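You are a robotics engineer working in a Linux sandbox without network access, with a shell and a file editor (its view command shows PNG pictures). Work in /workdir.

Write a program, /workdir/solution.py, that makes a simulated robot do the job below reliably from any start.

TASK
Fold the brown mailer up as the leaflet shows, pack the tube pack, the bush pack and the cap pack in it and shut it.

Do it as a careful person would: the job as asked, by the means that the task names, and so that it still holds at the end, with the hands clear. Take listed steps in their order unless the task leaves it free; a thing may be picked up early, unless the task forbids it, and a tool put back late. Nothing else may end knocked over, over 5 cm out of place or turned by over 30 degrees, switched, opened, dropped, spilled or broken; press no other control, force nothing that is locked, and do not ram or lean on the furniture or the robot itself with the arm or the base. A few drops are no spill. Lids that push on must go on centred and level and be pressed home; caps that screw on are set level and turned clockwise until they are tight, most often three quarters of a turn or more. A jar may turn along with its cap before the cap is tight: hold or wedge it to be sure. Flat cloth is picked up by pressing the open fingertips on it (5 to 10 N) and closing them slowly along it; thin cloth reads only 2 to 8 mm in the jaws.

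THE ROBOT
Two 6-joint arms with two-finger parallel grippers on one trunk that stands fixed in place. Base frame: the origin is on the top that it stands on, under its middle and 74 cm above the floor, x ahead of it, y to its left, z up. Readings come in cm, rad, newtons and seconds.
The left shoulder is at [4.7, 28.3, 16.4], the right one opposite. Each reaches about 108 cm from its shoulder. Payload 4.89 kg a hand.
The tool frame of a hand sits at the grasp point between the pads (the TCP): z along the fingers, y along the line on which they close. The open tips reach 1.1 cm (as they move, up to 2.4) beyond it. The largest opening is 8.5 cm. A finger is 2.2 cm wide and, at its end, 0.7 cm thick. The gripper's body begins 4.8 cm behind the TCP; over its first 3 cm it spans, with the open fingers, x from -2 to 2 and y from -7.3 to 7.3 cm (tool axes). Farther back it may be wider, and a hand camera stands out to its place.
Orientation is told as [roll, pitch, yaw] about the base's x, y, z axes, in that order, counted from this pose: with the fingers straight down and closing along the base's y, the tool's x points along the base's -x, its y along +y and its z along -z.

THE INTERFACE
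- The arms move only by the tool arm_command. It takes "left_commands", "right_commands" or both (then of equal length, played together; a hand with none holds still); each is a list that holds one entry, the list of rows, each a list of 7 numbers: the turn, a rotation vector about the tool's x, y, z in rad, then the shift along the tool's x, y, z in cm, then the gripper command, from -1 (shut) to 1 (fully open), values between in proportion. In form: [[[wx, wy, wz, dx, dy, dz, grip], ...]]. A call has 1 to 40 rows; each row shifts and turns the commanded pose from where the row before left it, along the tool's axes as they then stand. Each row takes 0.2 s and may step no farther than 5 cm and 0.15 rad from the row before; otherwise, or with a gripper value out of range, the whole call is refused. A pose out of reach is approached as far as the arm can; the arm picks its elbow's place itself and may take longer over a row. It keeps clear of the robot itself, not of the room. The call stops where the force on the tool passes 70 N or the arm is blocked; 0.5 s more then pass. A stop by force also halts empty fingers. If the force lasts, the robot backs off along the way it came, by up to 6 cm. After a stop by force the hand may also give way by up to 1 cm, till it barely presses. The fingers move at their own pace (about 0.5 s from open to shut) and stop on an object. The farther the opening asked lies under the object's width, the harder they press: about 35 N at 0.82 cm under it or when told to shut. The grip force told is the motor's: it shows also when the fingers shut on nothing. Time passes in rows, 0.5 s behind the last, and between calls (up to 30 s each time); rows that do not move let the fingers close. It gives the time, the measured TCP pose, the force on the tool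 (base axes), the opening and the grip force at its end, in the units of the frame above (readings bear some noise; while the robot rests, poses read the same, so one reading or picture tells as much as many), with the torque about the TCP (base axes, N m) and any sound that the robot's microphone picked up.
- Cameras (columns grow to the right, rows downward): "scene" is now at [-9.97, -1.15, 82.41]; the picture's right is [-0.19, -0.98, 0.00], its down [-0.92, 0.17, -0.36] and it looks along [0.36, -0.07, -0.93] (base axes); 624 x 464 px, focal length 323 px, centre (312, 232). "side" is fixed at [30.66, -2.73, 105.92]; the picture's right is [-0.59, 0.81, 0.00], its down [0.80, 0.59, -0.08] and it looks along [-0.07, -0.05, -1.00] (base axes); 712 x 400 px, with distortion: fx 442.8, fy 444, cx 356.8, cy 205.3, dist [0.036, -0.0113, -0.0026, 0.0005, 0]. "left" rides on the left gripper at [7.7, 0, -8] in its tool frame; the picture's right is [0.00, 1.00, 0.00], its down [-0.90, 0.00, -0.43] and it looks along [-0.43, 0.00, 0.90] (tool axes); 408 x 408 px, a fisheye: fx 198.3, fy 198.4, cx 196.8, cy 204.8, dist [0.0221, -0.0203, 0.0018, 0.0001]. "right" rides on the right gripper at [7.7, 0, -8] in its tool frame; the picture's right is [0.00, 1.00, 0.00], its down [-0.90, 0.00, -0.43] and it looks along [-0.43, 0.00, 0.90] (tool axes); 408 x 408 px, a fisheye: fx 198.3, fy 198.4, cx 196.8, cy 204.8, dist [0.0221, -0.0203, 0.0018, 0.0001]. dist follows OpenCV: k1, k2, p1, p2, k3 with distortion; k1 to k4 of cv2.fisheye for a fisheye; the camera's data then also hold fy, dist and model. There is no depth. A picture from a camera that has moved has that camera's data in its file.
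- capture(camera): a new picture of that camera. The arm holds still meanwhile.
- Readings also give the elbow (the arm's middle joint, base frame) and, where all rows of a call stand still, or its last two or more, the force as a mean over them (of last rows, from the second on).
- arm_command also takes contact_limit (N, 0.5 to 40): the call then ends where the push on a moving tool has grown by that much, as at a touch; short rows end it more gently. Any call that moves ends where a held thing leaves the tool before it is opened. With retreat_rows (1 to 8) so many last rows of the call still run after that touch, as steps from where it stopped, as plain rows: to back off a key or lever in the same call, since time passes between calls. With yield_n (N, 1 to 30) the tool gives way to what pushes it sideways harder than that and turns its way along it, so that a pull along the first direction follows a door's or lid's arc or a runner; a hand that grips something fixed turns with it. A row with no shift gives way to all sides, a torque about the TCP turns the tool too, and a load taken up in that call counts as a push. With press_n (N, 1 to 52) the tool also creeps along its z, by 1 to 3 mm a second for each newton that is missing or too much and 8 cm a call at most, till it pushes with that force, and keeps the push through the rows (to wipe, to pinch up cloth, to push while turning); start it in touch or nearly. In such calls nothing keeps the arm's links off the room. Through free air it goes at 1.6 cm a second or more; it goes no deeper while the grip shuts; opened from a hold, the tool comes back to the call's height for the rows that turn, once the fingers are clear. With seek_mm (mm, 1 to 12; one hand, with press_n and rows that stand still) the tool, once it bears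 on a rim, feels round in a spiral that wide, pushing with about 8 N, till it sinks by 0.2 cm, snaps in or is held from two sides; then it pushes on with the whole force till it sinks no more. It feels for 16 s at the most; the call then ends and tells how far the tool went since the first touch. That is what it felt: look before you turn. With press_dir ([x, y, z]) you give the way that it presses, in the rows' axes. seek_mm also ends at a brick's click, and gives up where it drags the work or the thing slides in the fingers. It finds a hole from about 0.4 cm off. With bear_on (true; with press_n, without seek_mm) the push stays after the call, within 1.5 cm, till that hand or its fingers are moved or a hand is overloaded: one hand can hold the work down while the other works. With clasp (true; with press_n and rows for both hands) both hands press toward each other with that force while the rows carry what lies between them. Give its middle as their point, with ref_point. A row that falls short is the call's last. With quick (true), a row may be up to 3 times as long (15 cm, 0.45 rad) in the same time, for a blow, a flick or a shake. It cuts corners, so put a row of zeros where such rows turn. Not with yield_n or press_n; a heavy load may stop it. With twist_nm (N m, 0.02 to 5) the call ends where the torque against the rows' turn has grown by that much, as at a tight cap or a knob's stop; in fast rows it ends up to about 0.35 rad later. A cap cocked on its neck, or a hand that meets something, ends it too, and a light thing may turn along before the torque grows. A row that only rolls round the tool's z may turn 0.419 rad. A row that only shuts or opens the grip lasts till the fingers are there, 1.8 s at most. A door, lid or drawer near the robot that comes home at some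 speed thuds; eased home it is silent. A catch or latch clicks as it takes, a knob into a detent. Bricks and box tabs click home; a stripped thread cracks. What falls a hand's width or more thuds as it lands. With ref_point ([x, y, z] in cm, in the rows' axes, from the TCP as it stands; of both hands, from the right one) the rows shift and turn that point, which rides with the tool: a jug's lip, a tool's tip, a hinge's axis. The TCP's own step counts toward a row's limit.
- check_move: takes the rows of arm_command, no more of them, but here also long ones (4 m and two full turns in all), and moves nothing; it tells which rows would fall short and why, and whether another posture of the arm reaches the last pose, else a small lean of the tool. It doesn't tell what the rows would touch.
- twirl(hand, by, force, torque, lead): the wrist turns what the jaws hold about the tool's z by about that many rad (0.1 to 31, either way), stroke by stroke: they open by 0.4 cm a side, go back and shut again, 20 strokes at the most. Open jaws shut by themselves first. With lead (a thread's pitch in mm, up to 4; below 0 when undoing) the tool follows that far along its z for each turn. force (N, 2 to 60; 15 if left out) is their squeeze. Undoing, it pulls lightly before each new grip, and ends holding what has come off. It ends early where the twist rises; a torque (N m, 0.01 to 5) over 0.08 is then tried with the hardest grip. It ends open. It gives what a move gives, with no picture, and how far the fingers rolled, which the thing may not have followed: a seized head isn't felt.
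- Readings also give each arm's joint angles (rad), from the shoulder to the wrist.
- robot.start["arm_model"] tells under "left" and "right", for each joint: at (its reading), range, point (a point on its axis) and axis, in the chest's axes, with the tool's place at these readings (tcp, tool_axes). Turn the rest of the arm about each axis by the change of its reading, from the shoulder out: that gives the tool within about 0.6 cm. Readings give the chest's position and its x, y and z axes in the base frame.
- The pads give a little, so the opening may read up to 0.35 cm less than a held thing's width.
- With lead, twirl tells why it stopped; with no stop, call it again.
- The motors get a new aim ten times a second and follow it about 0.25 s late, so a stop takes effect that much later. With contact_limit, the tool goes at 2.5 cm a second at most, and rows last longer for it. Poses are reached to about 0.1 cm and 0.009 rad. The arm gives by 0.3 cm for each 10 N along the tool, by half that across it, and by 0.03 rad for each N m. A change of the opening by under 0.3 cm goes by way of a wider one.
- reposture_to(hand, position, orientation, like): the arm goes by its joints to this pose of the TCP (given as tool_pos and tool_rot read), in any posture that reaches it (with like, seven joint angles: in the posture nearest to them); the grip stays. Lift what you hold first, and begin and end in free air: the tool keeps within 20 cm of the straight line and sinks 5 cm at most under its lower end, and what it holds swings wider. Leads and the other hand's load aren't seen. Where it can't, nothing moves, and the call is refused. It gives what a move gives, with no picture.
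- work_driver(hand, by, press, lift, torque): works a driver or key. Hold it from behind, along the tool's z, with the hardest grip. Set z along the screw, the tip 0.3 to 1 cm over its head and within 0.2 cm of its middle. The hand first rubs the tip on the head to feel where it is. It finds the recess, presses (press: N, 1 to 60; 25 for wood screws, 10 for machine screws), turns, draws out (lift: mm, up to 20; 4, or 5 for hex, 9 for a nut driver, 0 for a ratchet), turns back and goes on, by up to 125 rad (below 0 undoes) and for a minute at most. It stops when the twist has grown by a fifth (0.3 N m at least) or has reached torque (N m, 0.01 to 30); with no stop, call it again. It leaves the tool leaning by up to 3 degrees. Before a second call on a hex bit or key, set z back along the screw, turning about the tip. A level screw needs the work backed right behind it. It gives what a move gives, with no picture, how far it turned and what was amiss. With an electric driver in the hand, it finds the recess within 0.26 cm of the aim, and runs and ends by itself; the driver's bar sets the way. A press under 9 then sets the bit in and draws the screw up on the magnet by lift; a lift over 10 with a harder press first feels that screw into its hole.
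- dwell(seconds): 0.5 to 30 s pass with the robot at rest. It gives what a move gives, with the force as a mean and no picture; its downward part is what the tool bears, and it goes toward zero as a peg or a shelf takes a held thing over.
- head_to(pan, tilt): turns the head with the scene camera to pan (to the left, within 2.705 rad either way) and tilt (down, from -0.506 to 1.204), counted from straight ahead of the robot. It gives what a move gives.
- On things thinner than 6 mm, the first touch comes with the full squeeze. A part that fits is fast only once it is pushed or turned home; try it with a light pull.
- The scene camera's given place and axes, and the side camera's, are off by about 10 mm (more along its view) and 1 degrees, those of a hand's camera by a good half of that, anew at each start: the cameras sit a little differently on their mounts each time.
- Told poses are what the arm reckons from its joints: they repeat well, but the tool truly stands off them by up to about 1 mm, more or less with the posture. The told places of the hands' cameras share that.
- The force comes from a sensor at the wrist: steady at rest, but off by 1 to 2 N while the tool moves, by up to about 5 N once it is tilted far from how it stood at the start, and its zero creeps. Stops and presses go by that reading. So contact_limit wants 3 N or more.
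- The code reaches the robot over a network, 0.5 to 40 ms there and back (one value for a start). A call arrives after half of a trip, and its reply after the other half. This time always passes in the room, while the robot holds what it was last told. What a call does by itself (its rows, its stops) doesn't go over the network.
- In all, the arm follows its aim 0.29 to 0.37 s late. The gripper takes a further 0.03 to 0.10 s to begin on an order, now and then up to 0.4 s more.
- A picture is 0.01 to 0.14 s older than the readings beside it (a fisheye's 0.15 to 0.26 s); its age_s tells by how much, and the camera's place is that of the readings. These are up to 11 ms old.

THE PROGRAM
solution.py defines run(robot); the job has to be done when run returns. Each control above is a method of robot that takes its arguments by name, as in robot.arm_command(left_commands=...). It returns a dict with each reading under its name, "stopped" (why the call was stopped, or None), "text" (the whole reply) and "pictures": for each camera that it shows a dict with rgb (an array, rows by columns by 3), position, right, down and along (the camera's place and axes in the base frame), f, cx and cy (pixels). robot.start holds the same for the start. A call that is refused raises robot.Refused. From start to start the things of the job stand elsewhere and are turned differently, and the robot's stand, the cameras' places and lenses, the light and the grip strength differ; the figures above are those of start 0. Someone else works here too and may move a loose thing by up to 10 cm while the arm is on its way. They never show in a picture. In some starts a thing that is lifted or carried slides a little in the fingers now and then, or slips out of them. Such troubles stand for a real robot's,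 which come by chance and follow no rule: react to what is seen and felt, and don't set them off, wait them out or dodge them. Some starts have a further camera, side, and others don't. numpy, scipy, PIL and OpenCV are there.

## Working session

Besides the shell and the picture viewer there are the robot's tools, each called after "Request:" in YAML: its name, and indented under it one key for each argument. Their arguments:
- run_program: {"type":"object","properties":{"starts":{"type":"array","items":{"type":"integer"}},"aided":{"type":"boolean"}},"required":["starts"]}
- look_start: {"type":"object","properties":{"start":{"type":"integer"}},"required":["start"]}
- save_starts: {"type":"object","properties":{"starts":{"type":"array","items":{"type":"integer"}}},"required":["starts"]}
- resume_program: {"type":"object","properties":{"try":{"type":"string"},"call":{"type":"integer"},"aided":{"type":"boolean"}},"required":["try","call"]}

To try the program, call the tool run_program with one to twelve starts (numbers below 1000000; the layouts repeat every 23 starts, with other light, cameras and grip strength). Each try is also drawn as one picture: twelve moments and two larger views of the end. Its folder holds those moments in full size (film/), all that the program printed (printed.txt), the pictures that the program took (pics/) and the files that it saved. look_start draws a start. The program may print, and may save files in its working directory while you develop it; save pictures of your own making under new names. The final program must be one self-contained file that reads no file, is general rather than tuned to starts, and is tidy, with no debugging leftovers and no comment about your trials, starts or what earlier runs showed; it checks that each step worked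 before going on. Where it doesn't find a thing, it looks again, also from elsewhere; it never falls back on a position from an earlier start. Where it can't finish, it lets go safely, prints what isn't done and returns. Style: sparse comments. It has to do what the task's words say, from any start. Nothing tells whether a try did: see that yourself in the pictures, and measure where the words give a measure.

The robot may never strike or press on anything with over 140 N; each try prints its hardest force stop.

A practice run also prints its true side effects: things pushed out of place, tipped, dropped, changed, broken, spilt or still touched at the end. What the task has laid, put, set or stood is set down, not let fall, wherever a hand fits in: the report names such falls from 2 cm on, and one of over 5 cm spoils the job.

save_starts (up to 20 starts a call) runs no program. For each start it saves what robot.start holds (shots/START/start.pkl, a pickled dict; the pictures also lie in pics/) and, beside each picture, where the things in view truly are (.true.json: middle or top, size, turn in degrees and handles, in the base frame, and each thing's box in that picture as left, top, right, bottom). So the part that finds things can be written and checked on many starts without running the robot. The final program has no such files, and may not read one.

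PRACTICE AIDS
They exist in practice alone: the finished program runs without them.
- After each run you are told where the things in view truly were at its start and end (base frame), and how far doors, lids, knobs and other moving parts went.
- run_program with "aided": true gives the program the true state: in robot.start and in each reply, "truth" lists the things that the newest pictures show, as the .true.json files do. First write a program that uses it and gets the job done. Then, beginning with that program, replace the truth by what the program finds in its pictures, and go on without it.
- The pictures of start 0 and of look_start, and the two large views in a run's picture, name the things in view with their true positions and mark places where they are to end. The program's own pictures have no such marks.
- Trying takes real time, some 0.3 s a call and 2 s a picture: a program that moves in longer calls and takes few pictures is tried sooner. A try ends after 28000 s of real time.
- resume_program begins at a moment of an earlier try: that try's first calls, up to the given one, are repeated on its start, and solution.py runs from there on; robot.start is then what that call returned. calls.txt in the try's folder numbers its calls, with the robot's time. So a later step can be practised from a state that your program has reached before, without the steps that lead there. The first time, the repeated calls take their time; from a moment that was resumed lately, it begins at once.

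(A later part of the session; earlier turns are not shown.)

View /workdir/pics/m.png

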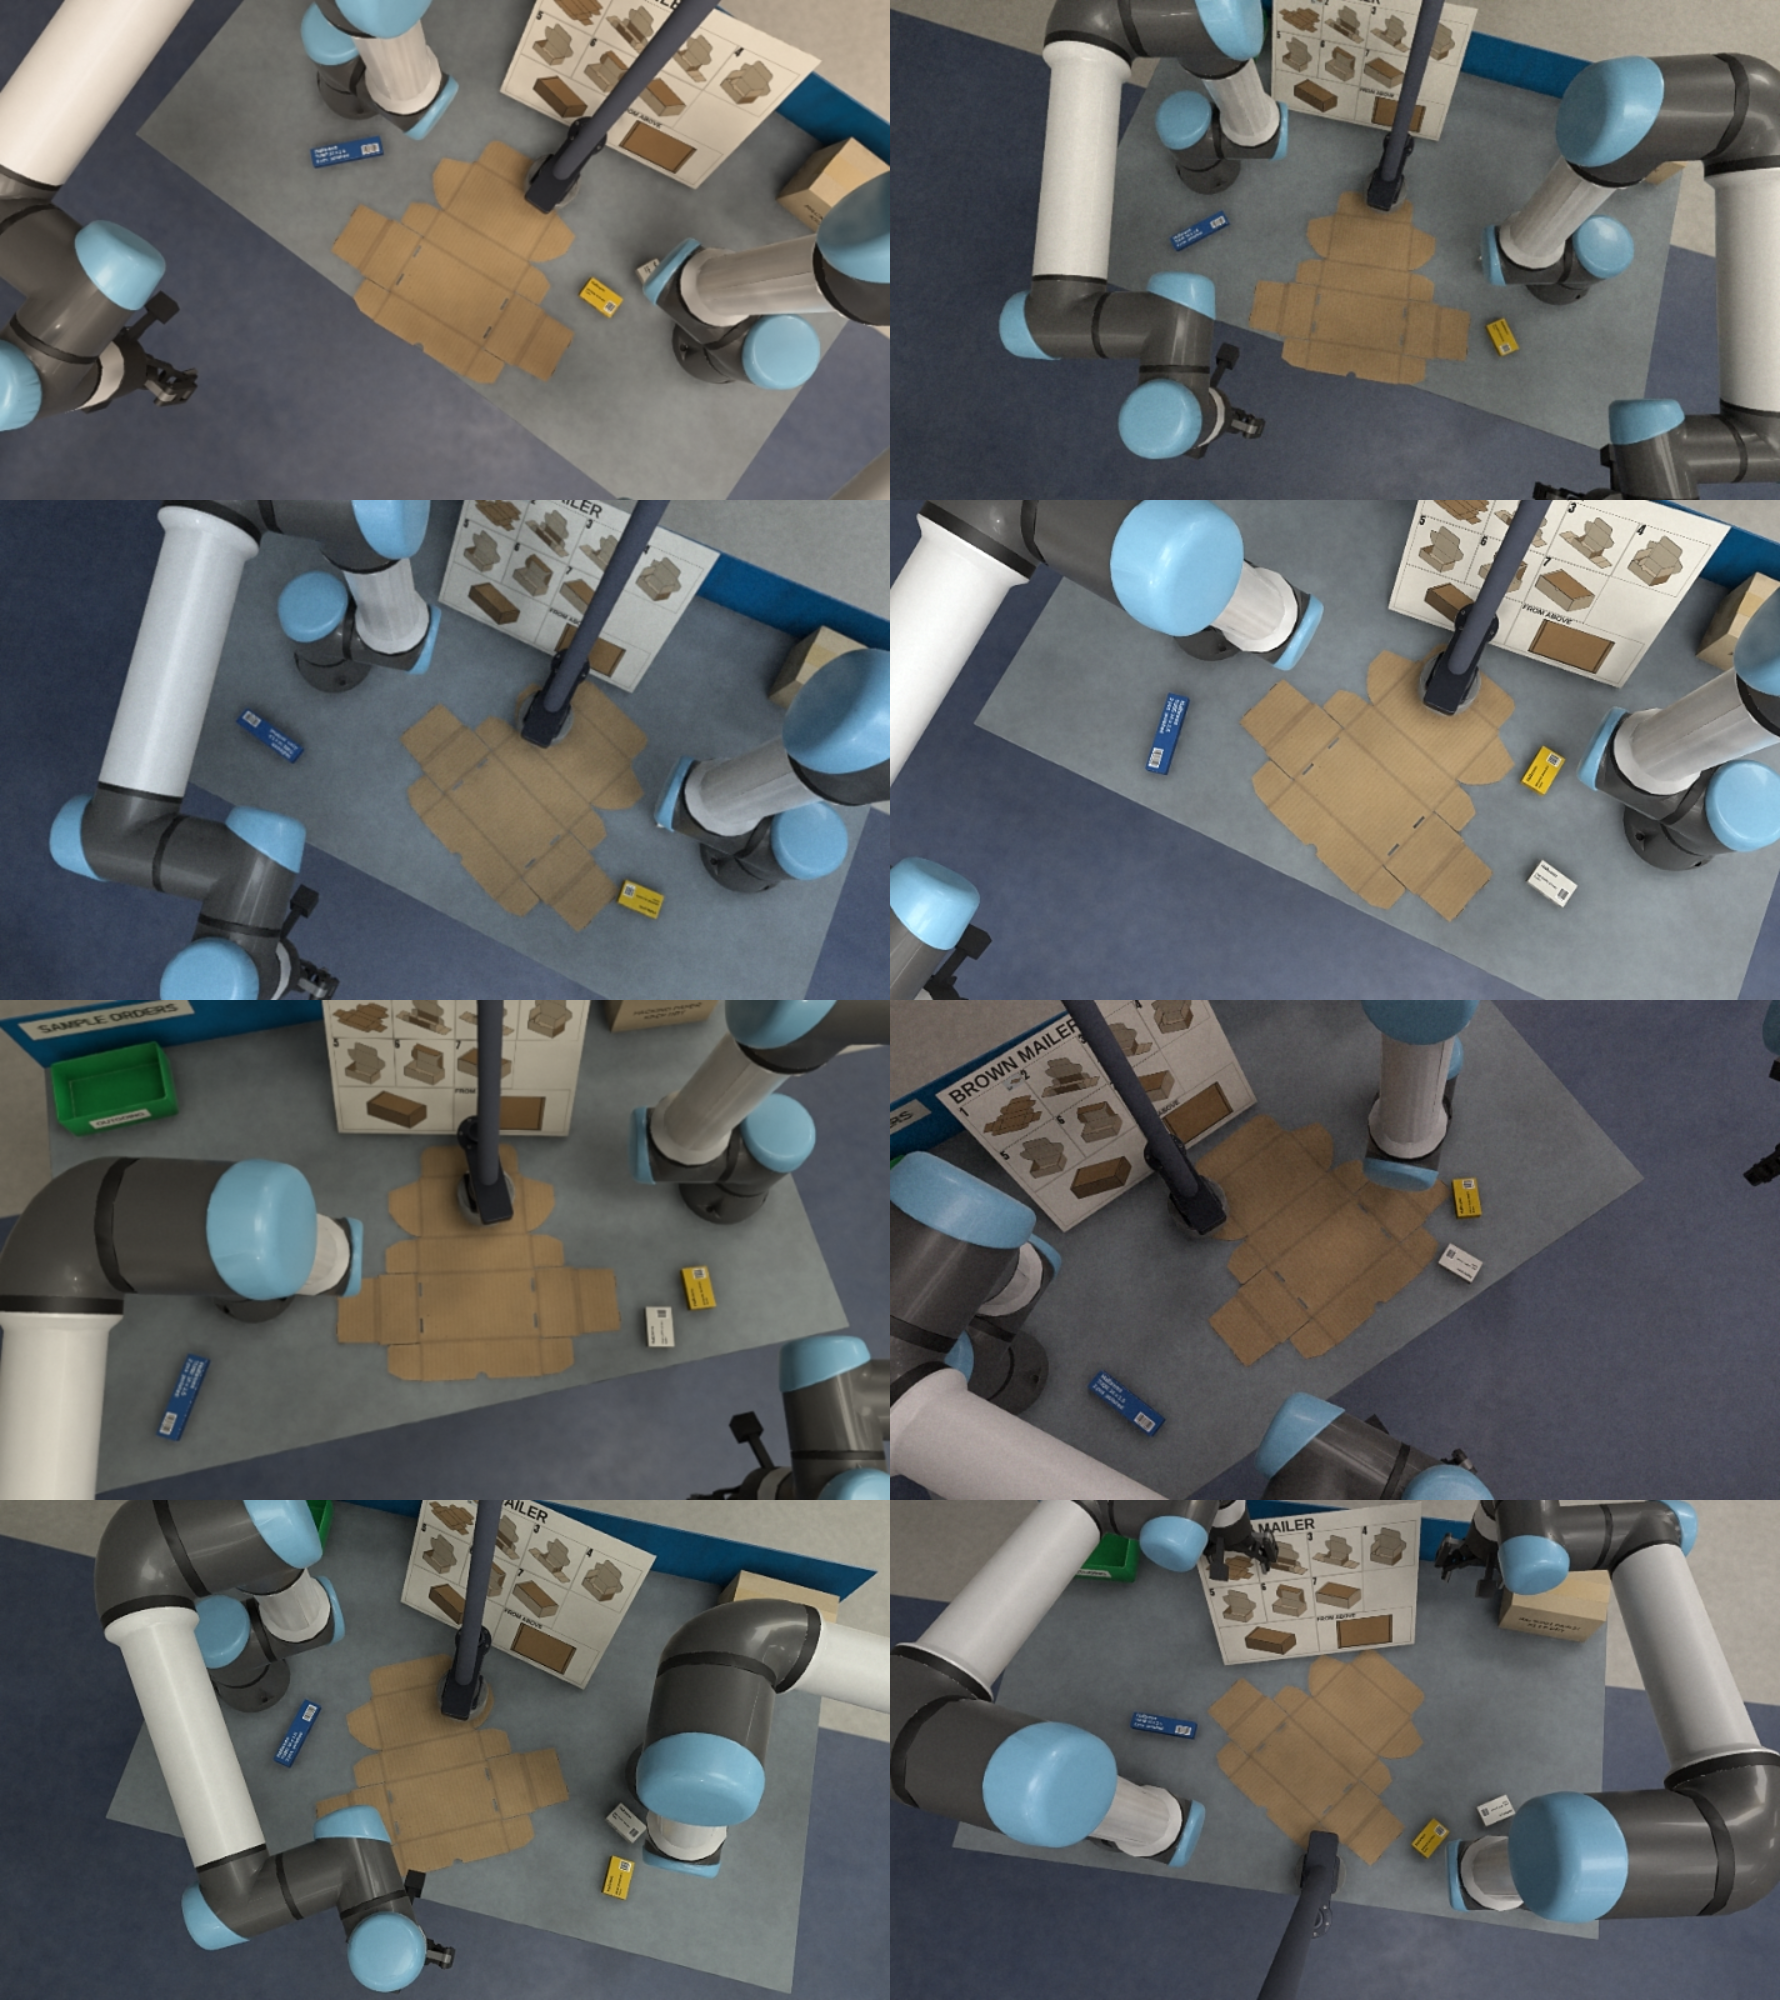

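```bash
cd /workdir; python3 -c "
import pickle, json, numpy as np, cv2,glob,os
ims=[]
S=list(range(25))+[32,46,55]
for s in S:
    d=pickle.load(open(f'shots/{s}/start.pkl','rb'))
    t={}
    for f in glob.glob(f'shots/{s}/pics/*.true.json'):
        for x in json.load(open(f))['things']: t[x['name']]=x
    print(s, [ (n.split()[0][:5],x['centre'][:2],x['yaw']) for n,x in t.items() if 'size' in x and 'centre' in x], d['arm_model']['left']['point'][0],d['arm_model']['right']['point'][0], t['brown mailer']['size'])
    if s>=12: ims.append(cv2.resize(d['pictures']['scene']['rgb'],(468,348)))
M=np.vstack([np.hstack(ims[i*4:i*4+4]) for i in range(4)])
cv2.imwrite('pics/m.png',M[:,:,::-1])
"
```

```text
0 [('brown', [27.7, -2.8], 96.0), ('tube', [18.3, -35.0], 138.0), ('bush', [11.9, 20.2], 90.0), ('cap', [3.0, 26.4], 66.0)] [6.0, 42.0, 0.0] [6.0, -42.0, 0.0] [20.6, 11.8, 0.3]
1 [('brown', [30.1, 3.5], 100.0), ('tube', [22.3, -37.5], 138.0), ('bush', [24.1, 33.9], 41.0), ('cap', [6.8, 28.3], 148.0)] [6.0, 42.0, 0.0] [6.0, -42.0, 0.0] [20.6, 11.8, 0.3]
2 [('brown', [18.8, 1.1], 69.0), ('tube', [25.7, -44.9], -99.0), ('bush', [22.3, 28.7], -87.0), ('cap', [5.8, 28.8], -68.0)] [6.0, 42.0, 0.0] [6.0, -42.0, 0.0] [20.6, 11.8, 0.3]
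3 [('brown', [23.0, -5.2], 72.0), ('tube', [27.6, -39.1], 12.0), ('bush', [6.7, 19.9], 172.0), ('cap', [23.2, 27.9], 78.0)] [6.0, 42.0, 0.0] [6.0, -42.0, 0.0] [20.6, 11.8, 0.3]
4 [('brown', [18.3, -5.5], 80.0), ('tube', [23.2, -55.7], -28.0), ('bush', [23.4, 31.7], 175.0), ('cap', [28.5, 23.3], 167.0)] [6.0, 42.0, 0.0] [6.0, -42.0, 0.0] [20.6, 11.8, 0.3]
5 [('brown', [20.0, 15.0], 97.0), ('tube', [22.0, -27.3], 20.0), ('bush', [24.9, 40.5], 151.0), ('cap', [33.9, 32.2], -157.0)] [6.0, 42.0, 0.0] [6.0, -42.0, 0.0] [20.6, 11.8, 0.3]
6 [('brown', [21.3, 1.4], 117.0), ('tube', [15.3, -29.5], 170.0), ('bush', [27.5, 36.5], 176.0), ('cap', [17.1, 36.2], 58.0)] [6.0, 42.0, 0.0] [6.0, -42.0, 0.0] [20.6, 11.8, 0.3]
7 [('brown', [18.9, -4.8], 104.0), ('tube', [20.3, -44.9], -119.0), ('bush', [18.7, 25.1], 15.0), ('cap', [5.9, 22.8], -15.0)] [6.0, 42.0, 0.0] [6.0, -42.0, 0.0] [20.6, 11.8, 0.3]
8 [('brown', [19.0, 3.9], 115.0), ('tube', [22.8, -44.2], 91.0), ('bush', [26.5, 30.3], -159.0), ('cap', [14.6, 31.8], 155.0)] [6.0, 42.0, 0.0] [6.0, -42.0, 0.0] [20.6, 11.8, 0.3]
9 [('brown', [20.9, 6.8], -125.0), ('tube', [25.8, 37.5], -92.0), ('bush', [9.9, -20.8], -33.0), ('cap', [17.2, -33.4], 121.0), ('leafl', [55.8, 9.5], -75.0), ('suppl', [63.5, -41.0], -94.0)] [6.0, 42.0, 0.0] [6.0, -42.0, 0.0] [20.6, 11.8, 0.3]
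10 [('brown', [15.6, -1.0], 70.0), ('tube', [0.4, -27.2], 123.0), ('bush', [20.8, 31.3], -6.0), ('cap', [0.2, 29.1], 9.0)] [6.0, 42.0, 0.0] [6.0, -42.0, 0.0] [20.6, 11.8, 0.3]
11 [('brown', [22.5, 7.4], 106.0), ('tube', [19.4, -41.3], -107.0), ('bush', [29.8, 40.9], 144.0), ('cap', [29.5, 30.4], 43.0)] [6.0, 42.0, 0.0] [6.0, -42.0, 0.0] [20.6, 11.8, 0.3]
12 [('brown', [20.1, 1.7], 72.0), ('tube', [33.9, -45.3], 163.0), ('bush', [24.3, 42.7], 61.0), ('cap', [34.8, 29.3], -31.0)] [6.0, 42.0, 0.0] [6.0, -42.0, 0.0] [20.6, 11.8, 0.3]
13 [('brown', [18.1, 5.8], 67.0), ('tube', [29.0, -27.2], 142.0), ('bush', [23.3, 35.8], -3.0), ('cap', [33.0, 43.0], -87.0)] [6.0, 42.0, 0.0] [6.0, -42.0, 0.0] [20.6, 11.8, 0.3]
14 [('brown', [28.3, -0.1], 112.0), ('tube', [20.3, -38.3], -66.0), ('bush', [33.7, 33.8], -144.0), ('cap', [9.0, 24.4], -53.0)] [6.0, 42.0, 0.0] [6.0, -42.0, 0.0] [20.6, 11.8, 0.3]
15 [('brown', [28.3, -13.7], 80.0), ('tube', [26.8, -53.5], -148.0), ('bush', [14.6, 21.4], -62.0), ('cap', [30.8, 17.7], 155.0)] [6.0, 42.0, 0.0] [6.0, -42.0, 0.0] [20.6, 11.8, 0.3]
16 [('brown', [21.5, -15.2], 123.0), ('tube', [27.4, -60.0], -138.0), ('bush', [23.0, 16.7], 20.0), ('cap', [9.1, 16.1], 86.0)] [6.0, 42.0, 0.0] [6.0, -42.0, 0.0] [20.6, 11.8, 0.3]
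17 [('brown', [25.8, -3.8], 67.0), ('tube', [29.8, -36.4], 143.0), ('bush', [35.4, 41.0], 173.0), ('cap', [17.9, 31.2], -173.0)] [6.0, 42.0, 0.0] [6.0, -42.0, 0.0] [20.6, 11.8, 0.3]
18 [('brown', [15.3, 12.6], -89.0), ('tube', [24.0, 43.8], 179.0), ('bush', [19.2, -30.7], 74.0), ('cap', [31.7, -16.2], 1.0), ('leafl', [59.3, 13.3], -90.0), ('bench', [63.5, 61.0], -87.0)] [6.0, 42.0, 0.0] [6.0, -42.0, 0.0] [20.6, 11.8, 0.3]
19 [('brown', [20.8, -0.7], 92.0), ('tube', [23.4, -35.9], 176.0), ('bush', [31.1, 32.9], 94.0), ('cap', [8.5, 29.1], 14.0)] [6.0, 42.0, 0.0] [6.0, -42.0, 0.0] [20.6, 11.8, 0.3]
20 [('brown', [14.5, 8.3], -81.0), ('tube', [27.1, 36.3], 84.0), ('bush', [29.8, -13.9], 74.0), ('cap', [14.6, -28.3], 18.0), ('leafl', [57.0, 14.0], -94.0), ('suppl', [63.5, -41.0], -94.0), ('bench', [63.5, 61.0], -87.0)] [6.0, 42.0, 0.0] [6.0, -42.0, 0.0] [20.6, 11.8, 0.3]
21 [('brown', [27.4, -4.3], 116.0), ('tube', [25.0, -44.5], 5.0), ('bush', [4.4, 23.5], 28.0), ('cap', [18.6, 29.6], 84.0)] [6.0, 42.0, 0.0] [6.0, -42.0, 0.0] [20.6, 11.8, 0.3]
22 [('brown', [24.3, 2.3], 98.0), ('tube', [22.5, -30.3], 122.0), ('bush', [19.7, 36.3], 66.0), ('cap', [32.7, 33.8], -84.0)] [6.0, 42.0, 0.0] [6.0, -42.0, 0.0] [20.6, 11.8, 0.3]
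23 [('brown', [27.7, -2.8], 96.0), ('tube', [18.3, -35.0], 138.0), ('bush', [11.9, 20.2], 90.0), ('cap', [3.0, 26.4], 66.0)] [6.0, 42.0, 0.0] [6.0, -42.0, 0.0] [20.6, 11.8, 0.3]
24 [('brown', [30.1, 3.5], 100.0), ('tube', [22.3, -37.5], 138.0), ('bush', [24.1, 33.8], 41.0), ('cap', [6.8, 28.3], 148.0)] [6.0, 42.0, 0.0] [6.0, -42.0, 0.0] [20.6, 11.8, 0.3]
32 [('brown', [20.9, 6.8], -125.0), ('tube', [25.8, 37.5], -92.0), ('bush', [9.9, -20.8], -33.0), ('cap', [17.2, -33.4], 121.0), ('suppl', [63.5, -41.0], -94.0), ('leafl', [55.8, 9.5], -75.0), ('bench', [63.5, 61.0], -87.0)] [6.0, 42.0, 0.0] [6.0, -42.0, 0.0] [20.6, 11.8, 0.3]
46 [('brown', [27.7, -2.8], 96.0), ('tube', [18.3, -35.0], 138.0), ('bush', [11.9, 20.2], 90.0), ('cap', [3.0, 26.4], 66.0)] [6.0, 42.0, 0.0] [6.0, -42.0, 0.0] [20.6, 11.8, 0.3]
55 [('brown', [20.9, 6.8], -125.0), ('tube', [25.8, 37.5], -92.0), ('bush', [9.9, -20.8], -33.0), ('cap', [17.2, -33.4], 121.0), ('leafl', [55.8, 9.5], -75.0), ('suppl', [63.5, -41.0], -94.0)] [6.0, 42.0, 0.0] [6.0, -42.0, 0.0] [20.6, 11.8, 0.3]
```

View /workdir/pics/m.png

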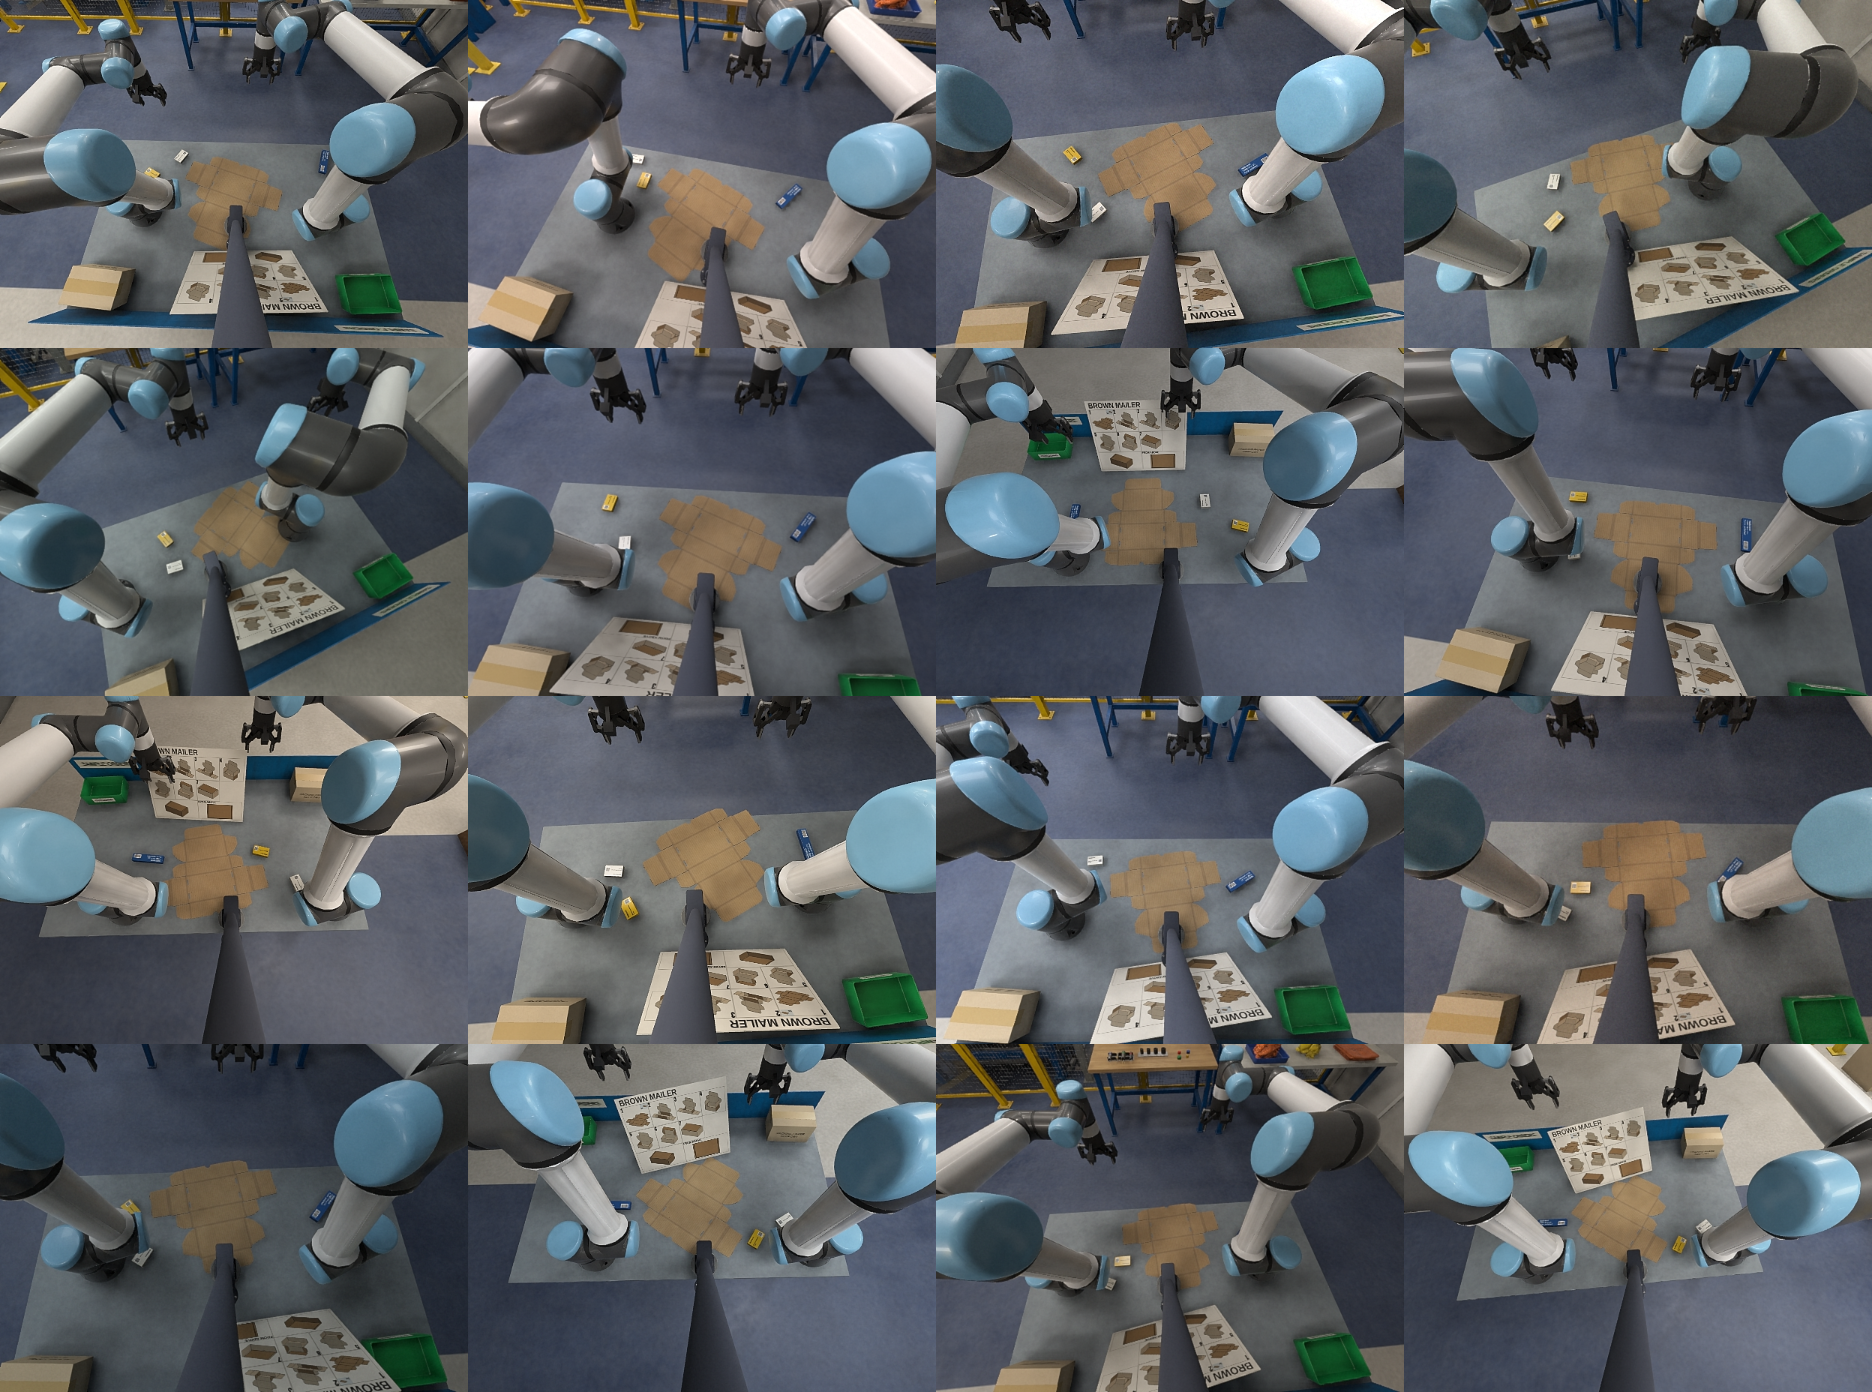

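```bash
mkdir -p /workdir/dev && cd /workdir/dev && cat > base.py <<'EOF'
import numpy as np, cv2, pickle, time
from scipy.spatial.transform import Rotation as Rot, Slerp

R0 = np.diag([-1.0, 1.0, -1.0])
def A(*v): return np.array(v, float)
def unit(v):
    v = np.asarray(v, float); return v / np.linalg.norm(v)
def rot(axis, deg): return Rot.from_rotvec(unit(axis) * np.radians(deg)).as_matrix()
def from_rpy(r): return Rot.from_euler('xyz', r).as_matrix() @ R0
def to_rpy(R): return Rot.from_matrix(R @ R0).as_euler('xyz')
def frame(z, y):
    z = unit(z); y = np.asarray(y, float); y = unit(y - z * (y @ z))
    return np.column_stack([np.cross(y, z), y, z])

class Bot:
    def __init__(s, robot):
        s.r = robot; s.last = robot.start
        s.grip = {h: float(np.clip(robot.start[h + '_opening'] / 4.25 - 1, -1, 1)) for h in ('left', 'right')}
    def pose(s, h):
        return A(*s.last[h + '_tool_pos']), from_rpy(s.last[h + '_tool_rot'])
    def rows(s, h, way, step=3.0, turn=0.12):
        p, R = s.pose(h); g = s.grip[h]; out = []
        for w in way:
            q, Q = np.asarray(w[0], float), w[1]
            if len(w) > 2: g = w[2]
            rv = Rot.from_matrix(R.T @ Q).as_rotvec()
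            n = max(1, int(np.ceil(max(np.linalg.norm(q - p) / step, np.linalg.norm(rv) / turn))))
            d = (q - p) / n
            for i in range(n):
                out.append([*(rv / n), *(R.T @ d), g])
                R = R @ Rot.from_rotvec(rv / n).as_matrix()
            p = q
        return [[float(x) for x in r] for r in out], g
    def go(s, h, way, step=3.0, turn=0.12, **kw):
        rows, g = s.rows(h, way, step, turn)
        for i in range(0, len(rows), 40):
            s.last = s.r.arm_command(**{h + '_commands': [rows[i:i + 40]]}, **kw)
            if s.last['stopped']: break
        s.grip[h] = g
        p, R = s.pose(h)
        print(h, 'to', np.round(way[-1][0], 2), 'at', p, 'rot err %.1f' % np.degrees(Rot.from_matrix(R.T @ way[-1][1]).magnitude()), 'F', s.last[h + '_ft_force'], 'open', s.last[h + '_opening'], 'stop', s.last['stopped'], 'q', s.last[h + '_joint angles'])
        return s.last
    def cap(s, c):
        s.last = s.r.capture(camera=c); return s.last['pictures'][c]
CAM_P = A(7.7, 0, -8); CAM_A = unit([-0.43, 0, 0.903])
def cam_pose(pos, along, right):
    C = frame(along, right)
    T = frame(CAM_A, [0, 1, 0])
    R = C @ T.T
    return np.asarray(pos, float) - R @ CAM_P, R
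EOF
cat > mk.sh <<'EOF'
#!/bin/bash
cd /workdir/dev; cat "$@" > ../solution.py
EOF
chmod +x mk.sh
cat > e1.py <<'EOF'
def run(robot):
    b = Bot(robot)
    print([t for t in robot.start['truth']])
    n = unit([-np.sin(np.radians(54)), 0, np.cos(np.radians(54))]); up = A(n[2], 0, -n[0])
    Y = rot([0,0,1], -4); n = Y @ n; up = Y @ up; rt = Y @ A(0,-1,0)
    c = A(57, 14, 13.3)
    b.go('right', [(A(45,-40,35), R0)])
    p, R = cam_pose(c + n * 24+up*2, -n, -rt)
    b.go('left', [(p+A(0,0,10), R), (p, R)])
    r=b.cap('left'); print(b.last['text'])
    for v in (9, 0, -8):
        for u in (-15, -5, 5, 15):
            p, R = cam_pose(c + n * 14 + up * v + rt * u, -n, -rt)
            b.go('left', [(p, R)])
    print(b.last['text']); print(b.last.keys(), b.last['pictures'].keys())
EOF
./mk.sh base.py e1.py
```

```text
(no output)
```

Request:
run_program:
  starts: [20]
  aided: true

```text
start 20: the program crashed; ended at 6 s after 3 calls; force stops 0; side effects: none; picture: runs/003_start20/film.png
truly, at the start (base frame, cm): brown mailer middle [14.5, 8.3, 0.2], turned -81.0 degrees; tube pack middle [27.1, 36.3, 0.9], turned 84.0 degrees; brown mailer inside top [14.9, 8.4, 0.3], turned -81.0 degrees; bush pack middle [29.8, -13.9, 0.9], turned 74.0 degrees; cap pack middle [14.6, -28.3, 0.9], turned 18.0 degrees; leaflet middle [57.0, 14.0, 13.3], turned -94.0 degrees; brown mailer tuck flap middle [41.0, 12.7, 0.2], turned to -0.0 degrees (shut 90.0, open 0.0); brown mailer left lid wing middle [30.6, 22.8, 0.2], turned to 0.0 degrees (shut 90.0, open 0.0); brown mailer lid middle [32.4, 11.3, 0.2], turned to -0.0 degrees (shut 90.0, open 0.0); supply carton middle [63.5, -41.0, 5.0], turned -94.0 degrees; brown mailer left back ear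 middle [21.4, 22.3, 0.2], turned to 0.0 degrees (shut 90.0, open 0.0); brown mailer right lid wing middle [34.4, -0.1, 0.2], turned to 0.0 degrees (shut 90.0, open 0.0); brown mailer back wall middle [23.6, 9.8, 0.2], turned to -0.0 degrees (shut 90.0, open 0.0); bench bin middle [63.5, 61.0, 3.0], turned -87.0 degrees; brown mailer left outer wall middle [12.3, 21.7, 0.2], turned to -0.0 degrees (shut 90.0, open 0.0); brown mailer left wall top middle [11.7, 25.3, 0.2], turned to 0.0 degrees (shut 90.0, open 0.0)
truly, at the end (base frame, cm): brown mailer middle [14.5, 8.3, 0.2], turned -81.0 degrees; tube pack middle [27.1, 36.3, 0.9], turned 84.0 degrees; brown mailer inside top [14.9, 8.4, 0.3], turned -81.0 degrees; bush pack middle [29.8, -13.9, 0.9], turned 74.0 degrees; cap pack middle [14.6, -28.3, 0.9], turned 18.0 degrees; leaflet middle [57.0, 14.0, 13.3], turned -94.0 degrees; brown mailer tuck flap middle [41.0, 12.7, 0.2], turned to -0.0 degrees (shut 90.0, open 0.0); brown mailer lid middle [32.4, 11.3, 0.2], turned to -0.0 degrees (shut 90.0, open 0.0); brown mailer left lid wing middle [30.6, 22.8, 0.2], turned to 0.0 degrees (shut 90.0, open 0.0); brown mailer right lid wing middle [34.4, -0.1, 0.2], turned to 0.0 degrees (shut 90.0, open 0.0); supply carton middle [63.5, -41.0, 5.0], turned -94.0 degrees; brown mailer back wall middle [23.6, 9.8, 0.2], turned to -0.0 degrees (shut 90.0, open 0.0); brown mailer left back ear middle [21.4, 22.3, 0.2], turned to 0.0 degrees (shut 90.0, open 0.0); brown mailer right back ear middle [25.5, -2.6, 0.2], turned to 0.0 degrees (shut 90.0, open 0.0)
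truly, parts that move: brown mailer tuck flap turns from 90 (shut) to 0 (open) degrees: -0 at the start, -0 to -0 on the way, -0 at the end; brown mailer left lid wing turns from 90 (shut) to 0 (open) degrees: 0 at the start, 0 to 0 on the way, 0 at the end; brown mailer lid turns from 90 (shut) to 0 (open) degrees: -0 at the start, -0 to -0 on the way, -0 at the end; brown mailer left back ear turns from 90 (shut) to 0 (open) degrees: 0 at the start, 0 to 0 on the way, 0 at the end; brown mailer right lid wing turns from 90 (shut) to 0 (open) degrees: 0 at the start, 0 to 0 on the way, 0 at the end; brown mailer back wall turns from 90 (shut) to 0 (open) degrees: -0 at the start, -0 to -0 on the way, -0 at the end; brown mailer left outer wall turns from 90 (shut) to 0 (open) degrees: -0 at the start, -0 to -0 on the way, -0 at the end; brown mailer left wall top turns from 90 (shut) to 0 (open) degrees: 0 at the start, 0 to 0 on the way, 0 at the end
0.2], 'now': 0.0, 'shut_open': [90.0, 0.0]}, {'name': 'brown mailer lid', 'centre': [32.4, 11.3, 0.2], 'moves': 'turns', 'axis': [0.16, -0.99, 0.0], 'pivot': [26.8, 10.4, 0.2], 'now': -0.0, 'shut_open': [90.0, 0.0]}, {'name': 'supply carton', 'centre': [63.5, -41.0, 5.0], 'size': [19.0, 12.0, 10.0], 'yaw': -94.0, 'tilt': 0, 'foot_top_z': [0.0, 10.0]}, {'name': 'brown mailer left back ear', 'centre': [21.4, 22.3, 0.2], 'handles': [[20.6, 24.2, 0.2]], 'moves': 'turns', 'axis': [0.99, 0.16, 0.0], 'pivot': [22.0, 19.7, 0.2], 'now': 0.0, 'shut_open': [90.0, 0.0]}, {'name': 'brown mailer right lid wing', 'centre': [34.4, -0.1, 0.2], 'handles': [[36.0, -2.3, 0.2]], 'moves': 'turns', 'axis': [-0.99, -0.16, 0.0], 'pivot': [33.8, 2.2, 0.2], 'now': 0.0, 'shut_open': [90.0, 0.0]}, {'name': 'brown mailer back wall', 'centre': [23.6, 9.8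, 0.2], 'moves': 'turns', 'axis': [0.16, -0.99, 0.0], 'pivot': [20.4, 9.3, 0.2], 'now': -0.0, 'shut_open': [90.0, 0.0]}, {'name': 'bench bin', 'centre': [63.5, 61.0, 3.0], 'size': [19.0, 12.0, 6.0], 'yaw': -87.0, 'tilt': 0, 'foot_top_z': [0.0, 6.0]}, {'name': 'brown mailer left outer wall', 'centre': [12.3, 21.7, 0.2], 'moves': 'turns', 'axis': [0.99, 0.16, 0.0], 'pivot': [12.8, 18.5, 0.2], 'now': -0.0, 'shut_open': [90.0, 0.0]}, {'name': 'brown mailer left wall top', 'centre': [11.7, 25.3, 0.2], 'moves': 'turns', 'axis': [0.99, 0.16, 0.0], 'pivot': [11.8, 24.9, 0.2], 'now': 0.0, 'shut_open': [90.0, 0.0]}]
right to [ 45. -40.  35.] at [ 44.91 -39.96  34.98] rot err 0.2 F [0.2, 0.0, 0.3] open 8.53 stop None q [-0.3, -0.3, 0.0, 1.815, 1.517, 1.567, -0.3]
left to [49.36 14.53 25.68] at [49.41 14.52 25.7 ] rot err 0.3 F [2.0, -0.1, 0.1] open 8.53 stop None q [0.37, -0.12, 0.0, 2.115, 2.47, 1.716, 0.267]
taken
Traceback (most recent call last):
  File "solution.py", line 64, in run
    b.go('left', [(p, R)])
    ~~~~^^^^^^^^^^^^^^^^^^
  File "solution.py", line 35, in go
    rows, g = s.rows(h, way, step, turn)
              ~~~~~~^^^^^^^^^^^^^^^^^^^^
  File "solution.py", line 22, in rows
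    p, R = s.pose(h); g = s.grip[h]; out = []
           ~~~~~~^^^
  File "solution.py", line 20, in pose
    return A(*s.last[h + '_tool_pos']), from_rpy(s.last[h + '_tool_rot'])
              ~~~~~~^^^^^^^^^^^^^^^^^
KeyError: 'left_tool_pos'
```

```bash
cd /workdir/dev && python3 - <<'EOF'
s=open('base.py').read()
s=s.replace("s.last = s.r.capture(camera=c); return s.last['pictures'][c]","return s.r.capture(camera=c)['pictures'][c]")
open('base.py','w').write(s)
s=open('e1.py').read()
s=s.replace("    print([t for t in robot.start['truth']])\n","").replace("; print(b.last['text'])\n    for","\n    for").replace("b.go('left', [(p, R)])\n","b.go('left', [(p, R)]); b.cap('left')\n")
open('e1.py','w').write(s)
EOF
./mk.sh base.py e1.py; ls -R ../runs; cat ../runs/003_start20/calls.txt
```

```text
../runs:
003_start20

../runs/003_start20:
calls.txt
film
film.png
pics
printed.txt
solution.py

../runs/003_start20/film:
00_0s.png
01_0s.png
02_0s.png
03_6s.png
04_6s.png
05_6s.png
06_6s.png
07_6s.png
08_6s.png
09_6s.png
10_6s.png
11_6s.png

../runs/003_start20/pics:
000_left.json
000_left.png
000_right.json
000_right.png
000_scene.json
000_scene.png
000_side.json
000_side.png
004_left.json
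004_left.png
1 3.1 s arm_command
2 5.8 s arm_command
3 5.8 s capture
```

Request:
run_program:
  starts: [20]

```text
start 20: the program ran to its end; ended at 27 s after 27 calls; force stops 0; side effects: none; picture: runs/004_start20/film.png
truly, at the start (base frame, cm): brown mailer middle [14.5, 8.3, 0.2], turned -81.0 degrees; tube pack middle [27.1, 36.3, 0.9], turned 84.0 degrees; brown mailer inside top [14.9, 8.4, 0.3], turned -81.0 degrees; bush pack middle [29.8, -13.9, 0.9], turned 74.0 degrees; cap pack middle [14.6, -28.3, 0.9], turned 18.0 degrees; leaflet middle [57.0, 14.0, 13.3], turned -94.0 degrees; brown mailer tuck flap middle [41.0, 12.7, 0.2], turned to -0.0 degrees (shut 90.0, open 0.0); brown mailer left lid wing middle [30.6, 22.8, 0.2], turned to 0.0 degrees (shut 90.0, open 0.0); brown mailer lid middle [32.4, 11.3, 0.2], turned to -0.0 degrees (shut 90.0, open 0.0); supply carton middle [63.5, -41.0, 5.0], turned -94.0 degrees; brown mailer left back ear middle [21.4, 22.3, 0.2], turned to 0.0 degrees (shut 90.0, open 0.0); brown mailer right lid wing middle [34.4, -0.1, 0.2], turned to 0.0 degrees (shut 90.0, open 0.0); brown mailer back wall middle [23.6, 9.8, 0.2], turned to -0.0 degrees (shut 90.0, open 0.0); bench bin middle [63.5, 61.0, 3.0], turned -87.0 degrees; brown mailer left outer wall middle [12.3, 21.7, 0.2], turned to -0.0 degrees (shut 90.0, open 0.0); brown mailer left wall top middle [11.7, 25.3, 0.2], turned to 0.0 degrees (shut 90.0, open 0.0)
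truly, at the end (base frame, cm): brown mailer middle [14.5, 8.3, 0.2], turned -81.0 degrees; tube pack middle [27.1, 36.3, 0.9], turned 84.0 degrees; brown mailer inside top [14.9, 8.4, 0.3], turned -81.0 degrees; bush pack middle [29.8, -13.9, 0.9], turned 74.0 degrees; cap pack middle [14.6, -28.3, 0.9], turned 18.0 degrees; leaflet middle [59.1, 14.3, 13.3], turned -96.0 degrees; brown mailer right lid wing middle [34.4, -0.1, 0.2], turned to 0.0 degrees (shut 90.0, open 0.0); brown mailer tuck flap middle [41.0, 12.7, 0.2], turned to -0.0 degrees (shut 90.0, open 0.0); brown mailer lid middle [32.4, 11.3, 0.2], turned to -0.0 degrees (shut 90.0, open 0.0); brown mailer right back ear middle [25.5, -2.6, 0.2], turned to 0.0 degrees (shut 90.0, open 0.0); brown mailer back wall middle [23.6, 9.8, 0.2], turned to -0.0 degrees (shut 90.0, open 0.0); brown mailer left lid wing middle [30.6, 22.8, 0.2], turned to 0.0 degrees (shut 90.0, open 0.0); supply carton middle [63.5, -41.0, 5.0], turned -94.0 degrees; brown mailer right outer wall middle [16.8, -5.1, 0.2], turned to -0.0 degrees (shut 90.0, open 0.0); brown mailer right wall top middle [17.4, -8.6, 0.2], turned to 0.0 degrees (shut 90.0, open 0.0); brown mailer right inner wall middle [17.9, -12.1, 0.2], turned to 0.0 degrees (shut 90.0, open 0.0)
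truly, parts that move: brown mailer tuck flap turns from 90 (shut) to 0 (open) degrees: -0 at the start, -0 to -0 on the way, -0 at the end; brown mailer left lid wing turns from 90 (shut) to 0 (open) degrees: 0 at the start, 0 to 0 on the way, 0 at the end; brown mailer lid turns from 90 (shut) to 0 (open) degrees: -0 at the start, -0 to -0 on the way, -0 at the end; brown mailer left back ear turns from 90 (shut) to 0 (open) degrees: 0 at the start, 0 to 0 on the way, 0 at the end; brown mailer right lid wing turns from 90 (shut) to 0 (open) degrees: 0 at the start, 0 to 0 on the way, 0 at the end; brown mailer back wall turns from 90 (shut) to 0 (open) degrees: -0 at the start, -0 to -0 on the way, -0 at the end; brown mailer left outer wall turns from 90 (shut) to 0 (open) degrees: -0 at the start, -0 to -0 on the way, -0 at the end; brown mailer left wall top turns from 90 (shut) to 0 (open) degrees: 0 at the start, 0 to 0 on the way, 0 at the end
321, 0.0, 1.627, 2.398, 1.798, 0.436]
left to [57.31 29.02 18.18] at [57.33 29.03 18.15] rot err 0.4 F [1.5, 0.2, 0.2] open 8.53 stop None q [-0.033, -0.005, 0.0, 2.246, 2.742, 1.517, -0.087]
left to [56.61 19.04 18.18] at [56.58 19.03 18.14] rot err 0.4 F [1.8, 0.1, -0.7] open 8.53 stop None q [0.215, 0.075, 0.0, 2.155, 2.717, 1.642, 0.126]
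left to [55.91  9.06 18.18] at [55.93  9.04 18.15] rot err 0.4 F [1.4, 0.2, -0.2] open 8.53 stop None q [0.428, 0.187, 0.0, 2.018, 2.667, 1.74, 0.316]
left to [55.22 -0.91 18.18] at [55.15 -0.91 18.25] rot err 0.3 F [1.6, 0.6, -0.1] open 8.53 stop None q [0.602, 0.312, 0.0, 1.845, 2.599, 1.813, 0.478]
left to [52.62 29.34 11.71] at [52.7  29.42 11.71] rot err 0.4 F [1.5, -0.3, -0.6] open 8.53 stop None q [-0.051, 0.031, 0.0, 2.44, 2.972, 1.508, -0.108]
left to [51.92 19.37 11.71] at [51.97 19.3  11.67] rot err 0.4 F [2.3, 0.9, -0.5] open 8.53 stop None q [0.234, 0.117, 0.0, 2.337, 2.941, 1.651, 0.143]
left to [51.22  9.39 11.71] at [51.23  9.41 11.67] rot err 0.3 F [1.8, 0.3, -0.3] open 8.53 stop None q [0.464, 0.225, 0.0, 2.196, 2.887, 1.758, 0.353]
left to [50.52 -0.58 11.71] at [50.55 -0.49 11.76] rot err 0.3 F [1.5, 0.8, -0.4] open 8.53 stop None q [0.648, 0.347, 0.0, 2.004, 2.779, 1.838, 0.522]
clock: 27.2
left_tool_pos: [50.55, -0.49, 11.76]
left_tool_rot: [0.0, -0.501, -0.066]
left_ft_force: [1.5, 0.8, -0.4]
left_ft_torque: [-0.09, 0.16, -0.05]
left_opening: 8.53
left_gripper_force: 0.0
left_joint angles: [0.648, 0.347, 0.0, 2.004, 2.779, 1.838, 0.522]
left_elbow: [17.09, 32.7, 56.39]
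right_tool_pos: [44.96, -39.95, 34.95]
right_tool_rot: [0.0, 0.0, 0.0]
right_ft_force: [0.3, -0.1, -0.3]
right_ft_torque: [0.02, 0.04, 0.02]
right_opening: 8.53
right_gripper_force: 0.0
right_joint angles: [-0.297, -0.298, 0.0, 1.815, 1.517, 1.571, -0.297]
right_elbow: [-5.7, -37.71, 57.0]
left joints allow a turn about the tool's z of: [3.491, -2.443]
chest position: [0.0, -0.01, 16.41]
chest axes: [[1.0, 0.0, 0.0], [0.0, 1.0, 0.0], [0.0, 0.0, 1.0]]
head pan, tilt: [-0.009, 1.206]
dict_keys(['stopped', 'text', 'clock', 'left_tool_pos', 'left_tool_rot', 'left_ft_force', 'left_ft_torque', 'left_opening', 'left_gripper_force', 'left_joint angles', 'left_elbow', 'right_tool_pos', 'right_tool_rot', 'right_ft_force', 'right_ft_torque', 'right_opening', 'right_gripper_force', 'right_joint angles', 'right_elbow', "left joints allow a turn about the tool's z of", 'chest position', 'chest axes', 'head pan, tilt', 'pictures']) dict_keys([])
```

```bash
cd /workdir/dev && cat > vis.py <<'EOF'
import numpy as np, cv2, json, glob
def load(path):
    d = json.load(open(path[:-4] + '.json')); d['rgb'] = cv2.imread(path)[:, :, ::-1].copy(); return d
def project(c, P):
    P = np.asarray(P, float) - np.asarray(c['position'])
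    x, y, z = P @ np.asarray(c['right']), P @ np.asarray(c['down']), P @ np.asarray(c['along'])
    k = c.get('dist'); m = c.get('model')
    if m == 'fisheye':
        r = np.hypot(x, y) + 1e-9; t = np.arctan2(r, z); t2 = t * t
        s = t * (1 + t2 * (k[0] + t2 * (k[1] + t2 * (k[2] + t2 * k[3])))) / r
        a, b = x * s, y * s
    else:
        z = np.maximum(z, 1e-3); a, b = x / z, y / z
        if k is not None:
            r2 = a * a + b * b; s = 1 + r2 * (k[0] + r2 * (k[1] + r2 * k[4]))
            a, b = a * s + 2 * k[2] * a * b + k[3] * (r2 + 2 * a * a), b * s + k[2] * (r2 + 2 * b * b) + 2 * k[3] * a * b
    return np.stack([c['f'] * a + c['cx'], c.get('fy', c['f']) * b + c['cy']], -1)
def ortho(c, o, ex, ey, xr, yr, res):
    u, v = np.meshgrid(np.arange(xr[0], xr[1], 1 / res), np.arange(yr[0], yr[1], 1 / res))
    P = np.asarray(o) + u[..., None] * np.asarray(ex) + v[..., None] * np.asarray(ey)
    q = project(c, P).astype(np.float32)
    return cv2.remap(c['rgb'], q[..., 0], q[..., 1], cv2.INTER_CUBIC)
def sheet(ims, n, out='/workdir/pics/m.png'):
    h = max(i.shape[0] for i in ims); w = max(i.shape[1] for i in ims)
    ims = [cv2.copyMakeBorder(i, 0, h - i.shape[0], 0, w - i.shape[1], 0) for i in ims]
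    while len(ims) % n: ims.append(ims[0] * 0)
    cv2.imwrite(out, np.vstack([np.hstack(ims[i:i + n]) for i in range(0, len(ims), n)])[:, :, ::-1])
EOF
python3 - <<'EOF'
import sys; sys.path.insert(0,'/workdir/dev')
from vis import *
fs=sorted(glob.glob('/workdir/runs/004_start20/pics/0*_left.png'))[1:]
sheet([load(f)['rgb'][::-1,::-1] for f in fs[1:]+fs[:1]],4)
EOF
```

```text
(no output)
```

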